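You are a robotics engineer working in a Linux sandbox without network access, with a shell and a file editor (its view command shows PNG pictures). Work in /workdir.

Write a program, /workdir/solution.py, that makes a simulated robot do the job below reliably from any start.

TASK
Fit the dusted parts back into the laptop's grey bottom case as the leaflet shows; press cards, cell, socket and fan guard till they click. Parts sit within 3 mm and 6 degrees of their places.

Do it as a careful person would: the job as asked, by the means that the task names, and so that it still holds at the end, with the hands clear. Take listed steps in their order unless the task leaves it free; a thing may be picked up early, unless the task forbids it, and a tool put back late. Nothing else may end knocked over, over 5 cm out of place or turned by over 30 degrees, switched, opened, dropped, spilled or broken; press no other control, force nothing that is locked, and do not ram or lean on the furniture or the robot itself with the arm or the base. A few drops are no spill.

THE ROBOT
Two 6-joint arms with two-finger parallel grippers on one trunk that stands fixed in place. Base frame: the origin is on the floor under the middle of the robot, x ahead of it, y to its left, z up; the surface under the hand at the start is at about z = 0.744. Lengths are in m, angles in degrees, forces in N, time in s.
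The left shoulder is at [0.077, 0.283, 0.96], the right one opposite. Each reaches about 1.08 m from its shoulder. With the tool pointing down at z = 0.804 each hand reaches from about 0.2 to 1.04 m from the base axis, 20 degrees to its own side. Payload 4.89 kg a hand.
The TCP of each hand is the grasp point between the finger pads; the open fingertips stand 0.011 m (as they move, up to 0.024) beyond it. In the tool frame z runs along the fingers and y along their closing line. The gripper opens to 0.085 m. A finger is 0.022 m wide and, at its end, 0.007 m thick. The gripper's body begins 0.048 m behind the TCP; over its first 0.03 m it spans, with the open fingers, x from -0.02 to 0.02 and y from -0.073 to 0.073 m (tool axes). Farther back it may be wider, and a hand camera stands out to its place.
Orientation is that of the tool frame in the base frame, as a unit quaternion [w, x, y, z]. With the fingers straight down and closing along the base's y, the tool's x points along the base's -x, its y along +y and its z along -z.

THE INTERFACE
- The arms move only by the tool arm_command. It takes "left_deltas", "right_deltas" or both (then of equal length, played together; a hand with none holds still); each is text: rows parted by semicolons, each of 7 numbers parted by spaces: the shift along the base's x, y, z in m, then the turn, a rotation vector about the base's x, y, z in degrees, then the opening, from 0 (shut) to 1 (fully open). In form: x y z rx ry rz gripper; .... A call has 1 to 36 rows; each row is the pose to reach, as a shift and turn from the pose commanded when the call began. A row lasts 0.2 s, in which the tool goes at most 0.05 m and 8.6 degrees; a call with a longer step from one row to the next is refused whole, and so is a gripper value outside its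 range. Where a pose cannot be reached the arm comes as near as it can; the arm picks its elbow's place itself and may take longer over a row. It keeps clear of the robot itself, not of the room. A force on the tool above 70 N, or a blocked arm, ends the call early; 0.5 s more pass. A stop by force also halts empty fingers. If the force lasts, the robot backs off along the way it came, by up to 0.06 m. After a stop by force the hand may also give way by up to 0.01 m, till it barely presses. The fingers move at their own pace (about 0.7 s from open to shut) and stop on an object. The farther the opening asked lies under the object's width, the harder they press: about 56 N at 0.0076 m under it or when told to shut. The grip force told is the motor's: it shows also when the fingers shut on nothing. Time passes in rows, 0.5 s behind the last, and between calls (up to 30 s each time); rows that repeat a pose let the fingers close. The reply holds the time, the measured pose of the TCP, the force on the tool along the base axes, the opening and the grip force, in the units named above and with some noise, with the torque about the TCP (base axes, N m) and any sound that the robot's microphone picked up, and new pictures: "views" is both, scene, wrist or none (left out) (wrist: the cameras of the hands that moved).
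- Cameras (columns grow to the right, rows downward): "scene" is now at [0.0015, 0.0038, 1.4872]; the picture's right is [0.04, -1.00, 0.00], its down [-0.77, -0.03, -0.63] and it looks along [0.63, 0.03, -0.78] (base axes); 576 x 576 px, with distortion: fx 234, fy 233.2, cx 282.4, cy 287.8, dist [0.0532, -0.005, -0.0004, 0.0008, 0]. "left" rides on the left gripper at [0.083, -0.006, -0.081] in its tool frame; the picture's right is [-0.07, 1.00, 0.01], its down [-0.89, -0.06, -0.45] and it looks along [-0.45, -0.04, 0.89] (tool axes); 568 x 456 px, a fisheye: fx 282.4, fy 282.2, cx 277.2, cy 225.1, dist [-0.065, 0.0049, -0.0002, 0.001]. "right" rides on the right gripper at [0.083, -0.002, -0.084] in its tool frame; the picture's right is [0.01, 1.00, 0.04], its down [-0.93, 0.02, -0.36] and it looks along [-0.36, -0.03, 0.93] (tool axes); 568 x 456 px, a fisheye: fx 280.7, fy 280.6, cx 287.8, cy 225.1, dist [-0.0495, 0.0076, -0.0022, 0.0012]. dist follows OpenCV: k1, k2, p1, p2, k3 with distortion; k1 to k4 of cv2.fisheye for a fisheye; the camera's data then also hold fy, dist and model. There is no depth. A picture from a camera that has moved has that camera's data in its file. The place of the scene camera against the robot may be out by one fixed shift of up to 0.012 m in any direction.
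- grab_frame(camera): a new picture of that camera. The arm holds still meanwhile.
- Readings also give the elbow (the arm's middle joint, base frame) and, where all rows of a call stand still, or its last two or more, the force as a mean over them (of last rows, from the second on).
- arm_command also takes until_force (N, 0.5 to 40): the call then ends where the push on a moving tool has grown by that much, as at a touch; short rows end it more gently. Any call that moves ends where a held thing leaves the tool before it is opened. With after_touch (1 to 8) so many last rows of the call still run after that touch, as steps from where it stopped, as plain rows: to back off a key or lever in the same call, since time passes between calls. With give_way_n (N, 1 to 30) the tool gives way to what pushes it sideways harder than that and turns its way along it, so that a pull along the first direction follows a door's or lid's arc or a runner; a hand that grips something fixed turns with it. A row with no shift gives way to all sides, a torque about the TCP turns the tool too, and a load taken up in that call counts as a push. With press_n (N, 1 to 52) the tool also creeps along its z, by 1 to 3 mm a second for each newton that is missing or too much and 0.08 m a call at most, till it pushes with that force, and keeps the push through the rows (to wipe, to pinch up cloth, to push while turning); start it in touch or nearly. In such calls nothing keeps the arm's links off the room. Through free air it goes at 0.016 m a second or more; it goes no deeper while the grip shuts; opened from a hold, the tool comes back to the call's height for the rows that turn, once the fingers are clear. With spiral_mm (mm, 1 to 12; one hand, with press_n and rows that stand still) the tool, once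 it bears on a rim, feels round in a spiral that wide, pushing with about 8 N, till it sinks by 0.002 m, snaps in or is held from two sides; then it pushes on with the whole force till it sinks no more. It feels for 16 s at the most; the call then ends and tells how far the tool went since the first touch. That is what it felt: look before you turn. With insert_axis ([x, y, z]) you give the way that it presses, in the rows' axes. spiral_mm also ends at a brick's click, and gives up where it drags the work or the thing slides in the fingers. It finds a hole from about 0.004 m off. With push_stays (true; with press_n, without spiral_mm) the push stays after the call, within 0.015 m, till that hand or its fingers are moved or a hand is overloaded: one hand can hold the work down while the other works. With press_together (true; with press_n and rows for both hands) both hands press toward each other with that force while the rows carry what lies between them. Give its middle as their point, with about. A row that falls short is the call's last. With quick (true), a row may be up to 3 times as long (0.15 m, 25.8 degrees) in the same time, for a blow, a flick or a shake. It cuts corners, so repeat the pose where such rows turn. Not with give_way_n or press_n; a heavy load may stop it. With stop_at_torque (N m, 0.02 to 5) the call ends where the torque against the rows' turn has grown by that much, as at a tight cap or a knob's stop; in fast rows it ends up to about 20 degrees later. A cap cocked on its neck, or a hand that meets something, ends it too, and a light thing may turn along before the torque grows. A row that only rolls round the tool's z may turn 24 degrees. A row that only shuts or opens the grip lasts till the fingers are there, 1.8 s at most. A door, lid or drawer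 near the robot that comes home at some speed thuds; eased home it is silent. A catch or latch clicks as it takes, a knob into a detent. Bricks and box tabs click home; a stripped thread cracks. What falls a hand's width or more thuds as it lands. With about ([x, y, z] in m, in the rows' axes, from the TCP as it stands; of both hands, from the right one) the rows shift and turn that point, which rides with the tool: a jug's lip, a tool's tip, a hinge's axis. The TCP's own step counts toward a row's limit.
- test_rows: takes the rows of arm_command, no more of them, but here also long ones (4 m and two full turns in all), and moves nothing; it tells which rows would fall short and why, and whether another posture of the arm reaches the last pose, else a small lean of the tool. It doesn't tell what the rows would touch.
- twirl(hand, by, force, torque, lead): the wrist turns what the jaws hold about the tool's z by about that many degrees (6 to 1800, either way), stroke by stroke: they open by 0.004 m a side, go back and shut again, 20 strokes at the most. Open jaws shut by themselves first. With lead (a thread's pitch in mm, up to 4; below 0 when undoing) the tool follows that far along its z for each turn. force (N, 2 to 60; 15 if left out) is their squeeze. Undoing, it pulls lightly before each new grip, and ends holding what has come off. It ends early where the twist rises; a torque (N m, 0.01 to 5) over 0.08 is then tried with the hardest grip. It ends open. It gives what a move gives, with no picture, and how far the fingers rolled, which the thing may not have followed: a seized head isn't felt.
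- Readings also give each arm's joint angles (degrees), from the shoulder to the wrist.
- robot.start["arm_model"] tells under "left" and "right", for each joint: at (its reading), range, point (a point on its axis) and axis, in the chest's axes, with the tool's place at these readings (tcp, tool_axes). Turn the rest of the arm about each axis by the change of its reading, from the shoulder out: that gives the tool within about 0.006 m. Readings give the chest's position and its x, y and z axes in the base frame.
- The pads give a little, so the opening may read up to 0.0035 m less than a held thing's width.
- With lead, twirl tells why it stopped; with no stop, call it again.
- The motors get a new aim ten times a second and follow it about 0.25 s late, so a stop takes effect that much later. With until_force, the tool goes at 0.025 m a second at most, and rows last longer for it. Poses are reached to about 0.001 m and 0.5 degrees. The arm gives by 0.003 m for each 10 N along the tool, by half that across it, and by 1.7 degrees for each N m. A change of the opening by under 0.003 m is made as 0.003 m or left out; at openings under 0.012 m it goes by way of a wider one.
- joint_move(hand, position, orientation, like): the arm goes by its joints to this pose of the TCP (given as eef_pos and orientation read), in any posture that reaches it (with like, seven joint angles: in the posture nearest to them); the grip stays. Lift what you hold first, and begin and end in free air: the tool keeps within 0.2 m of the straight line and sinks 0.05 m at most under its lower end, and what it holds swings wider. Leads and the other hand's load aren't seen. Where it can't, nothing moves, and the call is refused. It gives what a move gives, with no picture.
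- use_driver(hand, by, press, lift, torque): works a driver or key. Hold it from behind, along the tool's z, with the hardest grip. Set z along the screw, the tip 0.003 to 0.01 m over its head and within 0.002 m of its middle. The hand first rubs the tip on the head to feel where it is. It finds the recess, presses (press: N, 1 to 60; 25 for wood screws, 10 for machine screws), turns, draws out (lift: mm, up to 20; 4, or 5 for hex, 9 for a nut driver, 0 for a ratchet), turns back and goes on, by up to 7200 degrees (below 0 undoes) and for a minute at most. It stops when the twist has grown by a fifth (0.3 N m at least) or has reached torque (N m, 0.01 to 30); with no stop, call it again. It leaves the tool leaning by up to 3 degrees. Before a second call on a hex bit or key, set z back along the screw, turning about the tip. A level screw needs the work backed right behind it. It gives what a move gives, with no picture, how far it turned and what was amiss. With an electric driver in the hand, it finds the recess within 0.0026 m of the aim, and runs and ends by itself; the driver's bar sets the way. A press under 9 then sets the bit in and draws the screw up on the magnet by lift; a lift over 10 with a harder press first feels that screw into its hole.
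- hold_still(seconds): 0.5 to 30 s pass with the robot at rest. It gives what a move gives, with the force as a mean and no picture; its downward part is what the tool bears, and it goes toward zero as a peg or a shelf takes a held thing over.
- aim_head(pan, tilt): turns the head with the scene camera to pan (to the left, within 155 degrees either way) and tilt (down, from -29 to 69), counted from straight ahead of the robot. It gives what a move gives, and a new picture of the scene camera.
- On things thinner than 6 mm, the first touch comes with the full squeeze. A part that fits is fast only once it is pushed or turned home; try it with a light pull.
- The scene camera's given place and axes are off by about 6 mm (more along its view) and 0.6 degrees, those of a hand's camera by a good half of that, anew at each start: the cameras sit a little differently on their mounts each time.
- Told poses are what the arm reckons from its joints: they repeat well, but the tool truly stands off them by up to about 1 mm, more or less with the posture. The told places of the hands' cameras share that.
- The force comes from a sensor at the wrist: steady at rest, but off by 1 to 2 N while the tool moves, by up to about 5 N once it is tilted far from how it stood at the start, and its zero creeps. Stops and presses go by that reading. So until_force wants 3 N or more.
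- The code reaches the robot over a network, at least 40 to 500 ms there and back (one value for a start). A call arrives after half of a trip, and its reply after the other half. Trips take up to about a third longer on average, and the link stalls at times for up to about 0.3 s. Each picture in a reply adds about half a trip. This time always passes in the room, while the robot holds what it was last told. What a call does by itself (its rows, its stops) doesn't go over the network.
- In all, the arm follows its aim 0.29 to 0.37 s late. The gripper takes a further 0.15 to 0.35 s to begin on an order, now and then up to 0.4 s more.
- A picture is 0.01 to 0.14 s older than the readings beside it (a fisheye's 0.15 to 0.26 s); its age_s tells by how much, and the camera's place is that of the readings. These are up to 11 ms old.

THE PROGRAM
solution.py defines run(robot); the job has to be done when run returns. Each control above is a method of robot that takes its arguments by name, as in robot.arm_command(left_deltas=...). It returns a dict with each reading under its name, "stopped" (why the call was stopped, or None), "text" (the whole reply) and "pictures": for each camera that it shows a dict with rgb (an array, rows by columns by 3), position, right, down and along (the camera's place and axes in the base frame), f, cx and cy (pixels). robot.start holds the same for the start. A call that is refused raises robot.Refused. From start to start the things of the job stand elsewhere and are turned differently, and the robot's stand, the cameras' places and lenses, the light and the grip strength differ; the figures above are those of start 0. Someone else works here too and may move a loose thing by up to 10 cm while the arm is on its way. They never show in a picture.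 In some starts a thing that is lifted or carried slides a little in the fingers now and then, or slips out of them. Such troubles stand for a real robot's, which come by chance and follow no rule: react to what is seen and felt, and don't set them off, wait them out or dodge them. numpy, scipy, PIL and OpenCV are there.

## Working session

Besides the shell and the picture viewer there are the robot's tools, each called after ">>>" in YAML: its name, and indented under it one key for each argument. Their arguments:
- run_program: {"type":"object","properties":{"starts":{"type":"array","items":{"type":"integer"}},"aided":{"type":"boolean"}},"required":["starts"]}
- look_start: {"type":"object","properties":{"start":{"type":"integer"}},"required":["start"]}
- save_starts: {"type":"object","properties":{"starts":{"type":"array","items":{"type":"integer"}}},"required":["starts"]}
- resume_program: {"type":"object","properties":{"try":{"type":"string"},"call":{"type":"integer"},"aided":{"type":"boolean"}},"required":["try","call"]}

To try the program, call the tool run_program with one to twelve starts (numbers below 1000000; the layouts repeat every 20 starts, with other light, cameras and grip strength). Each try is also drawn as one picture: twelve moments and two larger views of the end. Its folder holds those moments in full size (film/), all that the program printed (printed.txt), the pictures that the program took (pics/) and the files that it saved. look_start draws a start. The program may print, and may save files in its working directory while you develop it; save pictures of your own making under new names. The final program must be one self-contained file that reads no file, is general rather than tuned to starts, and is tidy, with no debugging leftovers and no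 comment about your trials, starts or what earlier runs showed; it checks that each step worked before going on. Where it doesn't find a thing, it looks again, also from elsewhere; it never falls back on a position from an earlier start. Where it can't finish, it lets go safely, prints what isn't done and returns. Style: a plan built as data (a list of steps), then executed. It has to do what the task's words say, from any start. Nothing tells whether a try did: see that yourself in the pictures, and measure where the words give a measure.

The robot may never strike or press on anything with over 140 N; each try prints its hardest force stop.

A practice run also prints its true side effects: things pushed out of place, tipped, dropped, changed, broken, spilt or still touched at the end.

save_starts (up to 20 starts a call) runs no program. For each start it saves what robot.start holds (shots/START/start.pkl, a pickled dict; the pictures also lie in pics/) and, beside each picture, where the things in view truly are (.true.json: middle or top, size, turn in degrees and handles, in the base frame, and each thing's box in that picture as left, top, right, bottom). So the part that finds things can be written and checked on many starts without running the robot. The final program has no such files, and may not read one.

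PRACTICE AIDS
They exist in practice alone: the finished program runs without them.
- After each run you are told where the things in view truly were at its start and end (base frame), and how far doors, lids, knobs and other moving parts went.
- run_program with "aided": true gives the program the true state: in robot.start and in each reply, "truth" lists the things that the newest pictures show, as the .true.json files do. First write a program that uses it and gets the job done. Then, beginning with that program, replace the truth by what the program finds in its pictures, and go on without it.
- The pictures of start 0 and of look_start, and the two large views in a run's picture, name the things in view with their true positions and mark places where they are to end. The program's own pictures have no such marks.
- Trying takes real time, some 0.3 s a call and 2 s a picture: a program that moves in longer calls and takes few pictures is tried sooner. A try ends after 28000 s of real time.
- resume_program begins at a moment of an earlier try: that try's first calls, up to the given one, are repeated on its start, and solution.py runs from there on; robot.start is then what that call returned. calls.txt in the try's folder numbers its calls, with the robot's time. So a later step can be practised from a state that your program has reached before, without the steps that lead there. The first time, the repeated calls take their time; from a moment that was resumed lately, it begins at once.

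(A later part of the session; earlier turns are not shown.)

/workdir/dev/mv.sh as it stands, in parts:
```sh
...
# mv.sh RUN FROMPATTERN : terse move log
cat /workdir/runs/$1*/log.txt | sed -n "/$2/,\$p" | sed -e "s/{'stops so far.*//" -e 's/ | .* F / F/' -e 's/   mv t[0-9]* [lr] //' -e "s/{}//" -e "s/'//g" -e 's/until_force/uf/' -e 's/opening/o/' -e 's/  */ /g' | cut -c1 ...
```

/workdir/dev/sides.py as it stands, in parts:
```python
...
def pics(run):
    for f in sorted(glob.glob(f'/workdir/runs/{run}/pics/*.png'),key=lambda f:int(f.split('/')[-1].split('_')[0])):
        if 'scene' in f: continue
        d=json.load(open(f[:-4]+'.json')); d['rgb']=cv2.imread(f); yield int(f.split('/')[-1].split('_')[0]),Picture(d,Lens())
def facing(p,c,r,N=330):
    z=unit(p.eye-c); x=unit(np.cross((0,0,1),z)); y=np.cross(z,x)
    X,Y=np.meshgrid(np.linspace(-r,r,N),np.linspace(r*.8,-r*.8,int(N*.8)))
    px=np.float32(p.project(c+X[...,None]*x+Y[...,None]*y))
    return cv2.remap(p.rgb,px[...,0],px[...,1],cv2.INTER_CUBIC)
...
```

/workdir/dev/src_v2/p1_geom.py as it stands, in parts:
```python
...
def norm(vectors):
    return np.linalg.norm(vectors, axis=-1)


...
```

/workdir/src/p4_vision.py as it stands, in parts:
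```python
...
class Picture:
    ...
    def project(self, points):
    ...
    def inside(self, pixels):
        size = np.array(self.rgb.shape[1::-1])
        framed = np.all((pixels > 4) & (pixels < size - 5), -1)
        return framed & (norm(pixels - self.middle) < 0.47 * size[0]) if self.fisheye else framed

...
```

View /workdir/v/sides.png

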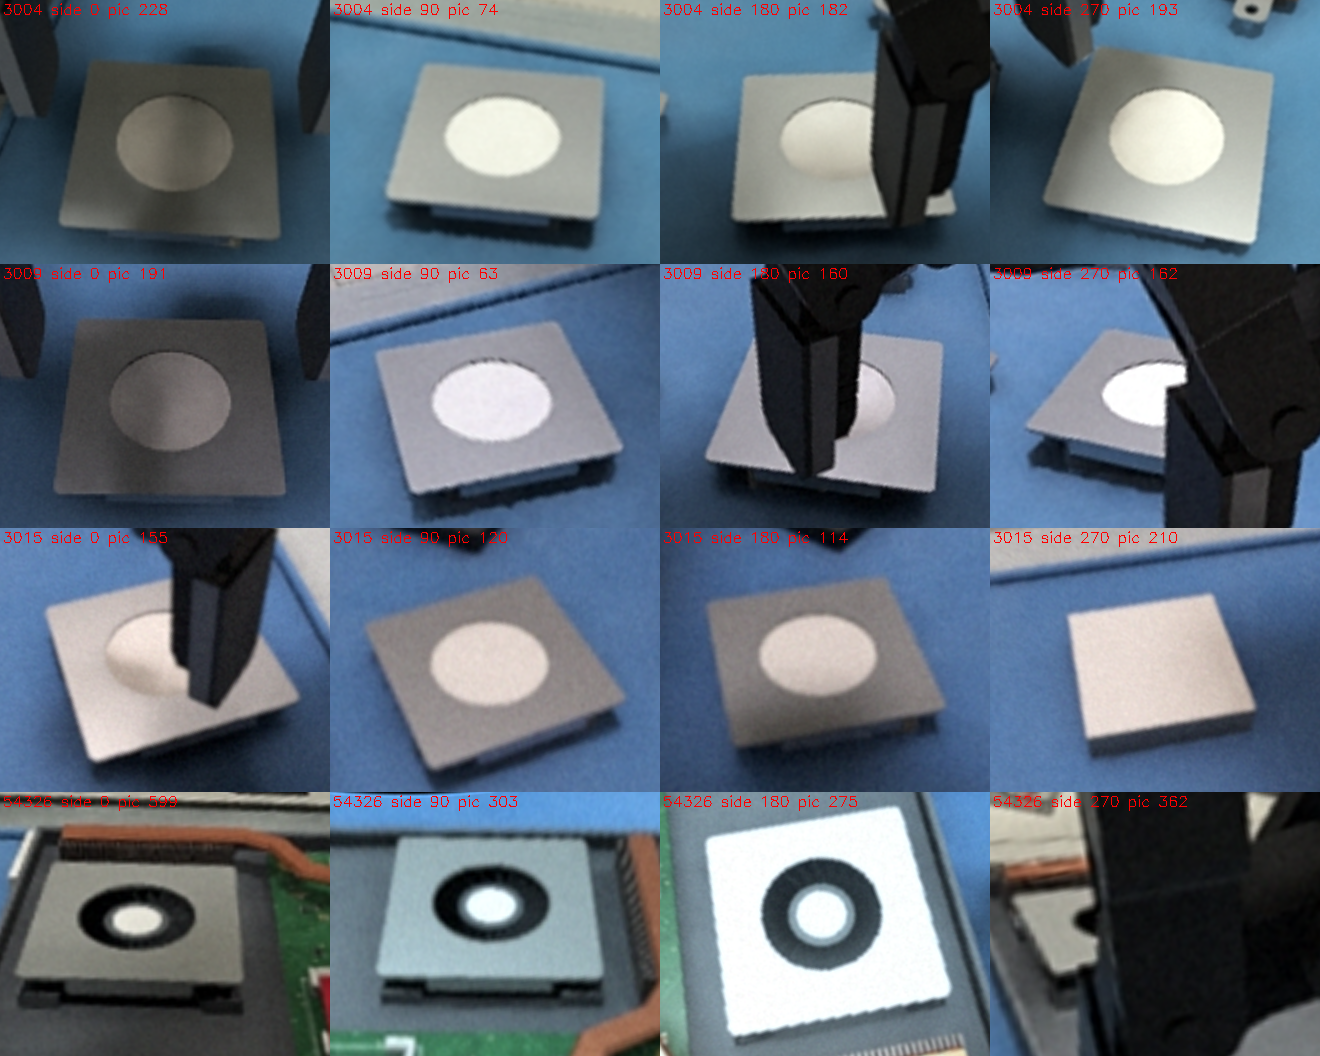

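```bash
cd /workdir/runs; for r in 039 053 061 062 063 064; do echo "== $r: $(grep -lE "left the tool|didn't come up" ${r}_*/printed.txt | wc -l) tries with slips"; cat ${r}_*/printed.txt | grep -E "left the tool|didn't come up" | sed -e 's/:.*//' -e 's/The //' | sort | uniq -c | tr -s ' \n' ' '; echo; done; echo; cat 06[34]_*/printed.txt | sed -e 's/^[^:]*: //' -e 's/stopped in row.*left the tool.*/left the tool/' | sort | uniq -c; for d in 0{39,53,61,62}_*; do grep -q "^The fan: stopped" $d/printed.txt && echo $d; done
```

```text
== 039: 2 tries with slips
 1 battery 1 heat pipe 1 mainboard 1 socket 1 speaker 
== 053: 4 tries with slips
 1 battery 1 fan 1 mainboard 2 memory card 1 port board 1 wireless card 
== 061: 2 tries with slips
 1 fan 2 memory card 1 wireless card 
== 062: 5 tries with slips
 1 battery 1 cell 2 disk 1 heat pipe 1 memory card 1 speaker 1 wireless card 
== 063: 4 tries with slips
 1 battery 1 disk 1 fan 3 memory card 3 processor 
== 064: 7 tries with slips
 3 battery 6 fan 1 mainboard 1 memory card 1 speaker 1 wireless card 

      1 it didn't click.
      1 it didn't come up.
      2 it has been moved.
      1 it isn't in its seat.
     21 left the tool
      1 the fingers missed it.
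053_start166
061_start2113
```

```bash
cd /workdir/runs; for d in 062_start{166,2008,2027}; do echo $d; sed -n '/FIND fan at/,/FIND fan guard/p' $d/log.txt | grep -E "CHOOSE|opening': 47|in_hand|stride': 30|until_force': 15" | sed -e "s/{'stops so far.*//" | cut -c1-170; done
```

```text
062_start166
 CHOOSE l w54 lean 0 slide 0
   mv t277 l {'opening': 47.0} z 767.5 err 0.00 0.00 0.10 | 0.11 -0.02 0.00 F [ 0.2 -0.9 -0.2] w 54.0 g 57  
   mv t279 l {'until_force': 15} z 782.2 err 0.00 -0.10 -0.30 | -0.11 0.02 -0.00 F [ 0.6 -0.9 -1.1] w 54.0 g 57  
   mv t280 l {'opening': 47.0} z 782.2 err 0.10 0.00 0.00 | 0.00 0.00 0.00 F [ 0.  -0.7 -1.5] w 54.0 g 57  
  fit in_hand fan pics [53, 54] moved -0.28 -0.04 -0.17 -0.29 0.02 -0.04 score 0.63 n 354
062_start2008
 CHOOSE l w54 lean 0 slide 0
   mv t387 l {'opening': 47.0} z 764.3 err 0.10 -0.20 0.40 | -0.12 -0.22 -0.00 F [-0.8 -0.6  4.5] w 54.0 g 36  
   mv t388 l {'until_force': 15} z 778.9 err 0.00 -0.30 -0.40 | 0.12 0.22 0.00 F [ 0.  -0.7 -0.1] w 54.0 g 35  
   mv t389 l {'opening': 47.0} z 778.9 err 0.00 0.00 0.00 | 0.00 0.00 0.00 F [-0.3 -0.5 -0.1] w 54.0 g 35  
  fit in_hand fan pics [70, 71] moved 0.26 -0.20 -0.07 -0.35 -0.14 -0.08 score 0.55 n 354
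062_start2027
 CHOOSE l w54 lean 0 slide 0
   mv t251 l {'opening': 47.0} z 779.4 err 0.00 0.00 0.30 | 0.00 0.00 0.00 F [-0.4  0.2  0.4] w 54.1 g 31  
   mv t252 l {'until_force': 15} z 793.2 err -0.10 0.20 -1.20 | -0.09 -0.07 0.00 F [-0.5 -0.3 -0.4] w 54.1 g 31  
   mv t253 l {'opening': 47.0} z 793.1 err 0.00 0.00 -0.10 | 0.00 0.00 0.00 F [-0.5 -0.3 -0.2] w 54.1 g 31  
  fit in_hand fan pics [52, 53] moved 0.25 0.17 0.18 0.21 -0.06 0.01 score 0.66 n 356
```

```bash
cd /workdir/runs; for d in 053_start166 061_start2113; do echo $d; sed -n '/FIND fan at/,/FIND fan guard/p' $d/log.txt | grep -B8 -m1 "TROUBLE.*left the tool" | sed -e "s/{'stops so far.*//" | cut -c1-170; done; cd ../dev; cat > t56.py <<'E'
from sides import *
c=np.array([820,203,755.]); T=[]
for n,p in pics('064_start3012'):
    if 215<n<345 and norm(p.eye-c)<190 and p.inside(p.project(c[None])).all():
        t=facing(p,c,50,260); cv2.putText(t,str(n),(2,14),0,.5,(0,0,255),1); T.append(t)
T=T[:20]
while len(T)%5: T.append(T[0]*0)
cv2.imwrite('/workdir/v/guard3012.png',np.vstack([np.hstack(T[i:i+5]) for i in range(0,len(T),5)]))
E
python t56.py && echo ok
```

```text
053_start166
 CHOOSE l w54 lean 0 slide 0
  fit pick fan pics [90, 91] moved -0.41 0.01 0.19 -0.01 -0.20 0.00 score 0.83 n 402
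   mv t458 l {} z 780.8 err 0.37 0.13 0.25 | -0.33 -0.10 -0.03 F [ 0.7 -1.   0.7] w 60.5 g 0  
   mv t460 l {'until_force': 4} z 766.7 err 0.32 -0.45 0.15 | 0.12 -0.16 -0.03 F [ 0.8 -1.1  0.4] w 60.5 g 0  
   mv t461 l {'opening': 47.0} z 767.0 err -1.10 -0.10 0.30 | 0.00 0.00 0.00 F [ 0.9 -1.2  1. ] w 54.0 g 57  
   mv t463 l {'until_force': 15} z 781.5 err 0.40 0.00 -0.50 | 0.00 0.00 0.00 F [ 0.7 -1.1 -0.8] w 54.0 g 57  
   mv t464 l {'opening': 47.0} z 781.5 err 0.00 0.00 0.00 | 0.00 0.00 0.00 F [ 0.8 -0.8 -0.8] w 54.0 g 56  
   mv t468 l {} z 798.5 err 0.34 0.44 0.33 | -0.21 0.16 0.28 F [ 0.3 -1.1  0.3] w 44.8 g 0 stopped in row 17 (left hand): the held thing left the tool; the commanded pose
 TROUBLE attempt stopped in row 17 (left hand): the held thing left the tool; the commanded pose is now the measured one
061_start2113
 CHOOSE l w54 lean 0 slide 0
  fit pick fan pics [62, 63] moved 0.19 -0.20 0.29 -0.27 0.02 -0.02 score 0.75 n 402
   mv t338 l {} z 784.2 err -0.84 0.04 0.19 | -0.06 0.13 -0.38 F [ 0.6  0.2 -0.4] w 60.5 g 0  
   mv t340 l {'until_force': 4} z 769.1 err 0.37 0.10 -0.91 | -0.06 0.13 0.10 F [-0.1  0.2 -0.2] w 60.5 g 0  
   mv t341 l {'opening': 47.0} z 769.5 err 0.10 0.00 0.40 | 0.00 0.00 0.00 F [ 0.2 -0.2  0.3] w 54.0 g 40  
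   mv t343 l {'until_force': 15} z 784.5 err -0.10 0.10 0.00 | 0.00 0.00 0.00 F [ 0.3 -0.2 -1.5] w 54.0 g 40  
   mv t344 l {'opening': 47.0} z 784.4 err 0.00 0.00 -0.10 | 0.00 0.00 0.16 F [ 0.3 -0.1 -1.7] w 54.0 g 40  
   mv t348 l {} z 800.9 err 0.43 -0.13 0.09 | 0.11 0.05 0.15 F [ 0.6 -0.4 -0.7] w 45.2 g 0 stopped in row 15 (left hand): the held thing left the tool; the commanded pose
 TROUBLE attempt stopped in row 15 (left hand): the held thing left the tool; the commanded pose is now the measured one
ok
```

View /workdir/v/guard3012.png

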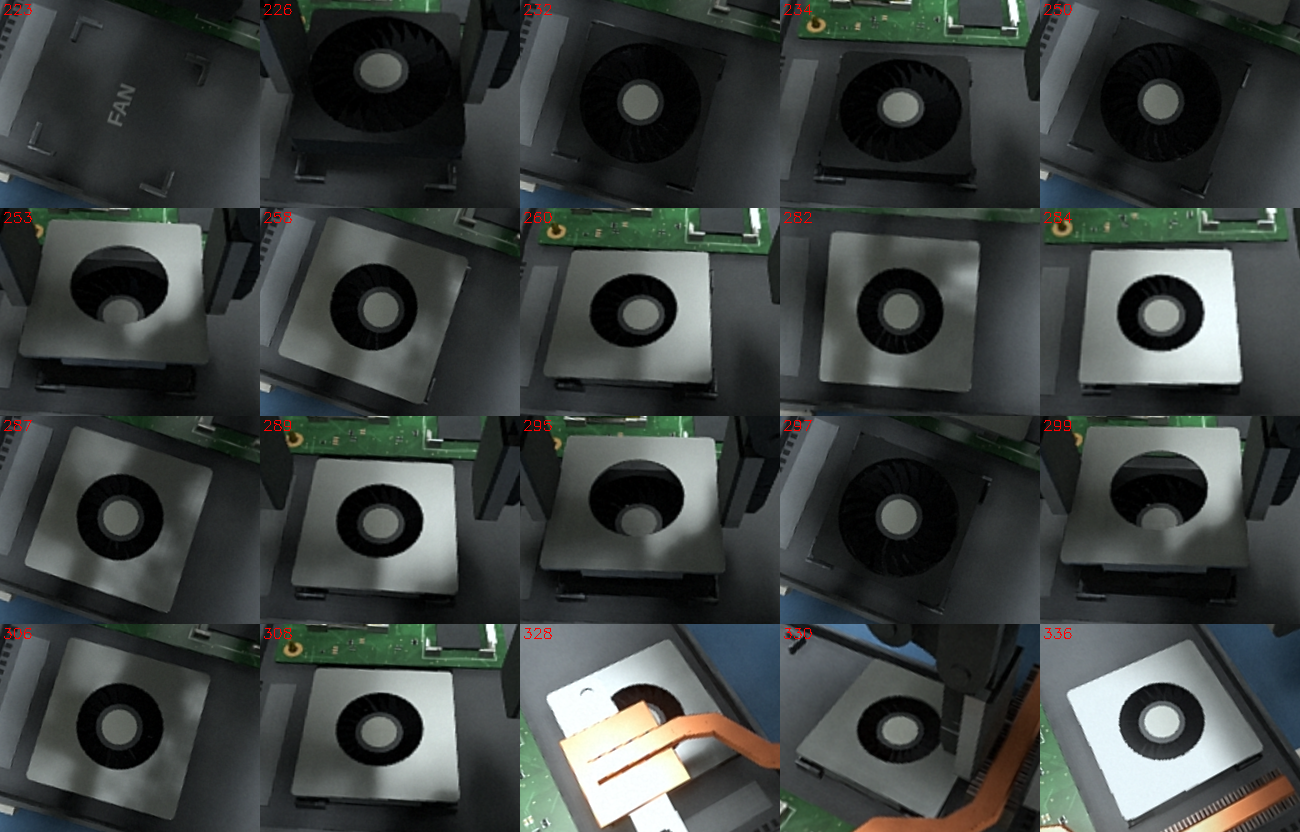

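```bash
cd /workdir; cmp solution.py runs/064_start3012/solution.py && cmp solution.py runs/063_start3000/solution.py && echo "same file as tried"; grep -nE "open\(|imwrite|imread|pickle|truth|np\.(save|load)|sleep|TODO|debug" solution.py; grep -n "print(" solution.py; wc -l solution.py; python - <<'E'
import ast,re
s=open('/workdir/solution.py').read(); t=ast.parse(s); names=set()
for n in ast.walk(t):
    if isinstance(n,(ast.FunctionDef,ast.ClassDef)): names.add(n.name)
    elif isinstance(n,(ast.Import,ast.ImportFrom)): names|={a.asname or a.name for a in n.names}
    elif isinstance(n,ast.Name) and isinstance(n.ctx,ast.Store): names.add(n.id)
print('unused:',[n for n in names if len(re.findall(r'\b'+n+r'\b',s))<2])
E
```

```text
same file as tried
1570:                    print(f"The {step.part.name} isn't to be seen.")
1576:                print(f"The {step.part.name}: {trouble}.")
1603:        print(f"Stopped: {trouble}. Not fitted:", ", ".join(step.part.name for step in PLAN if step not in job.done))
1604 solution.py
unused: ['run']
```

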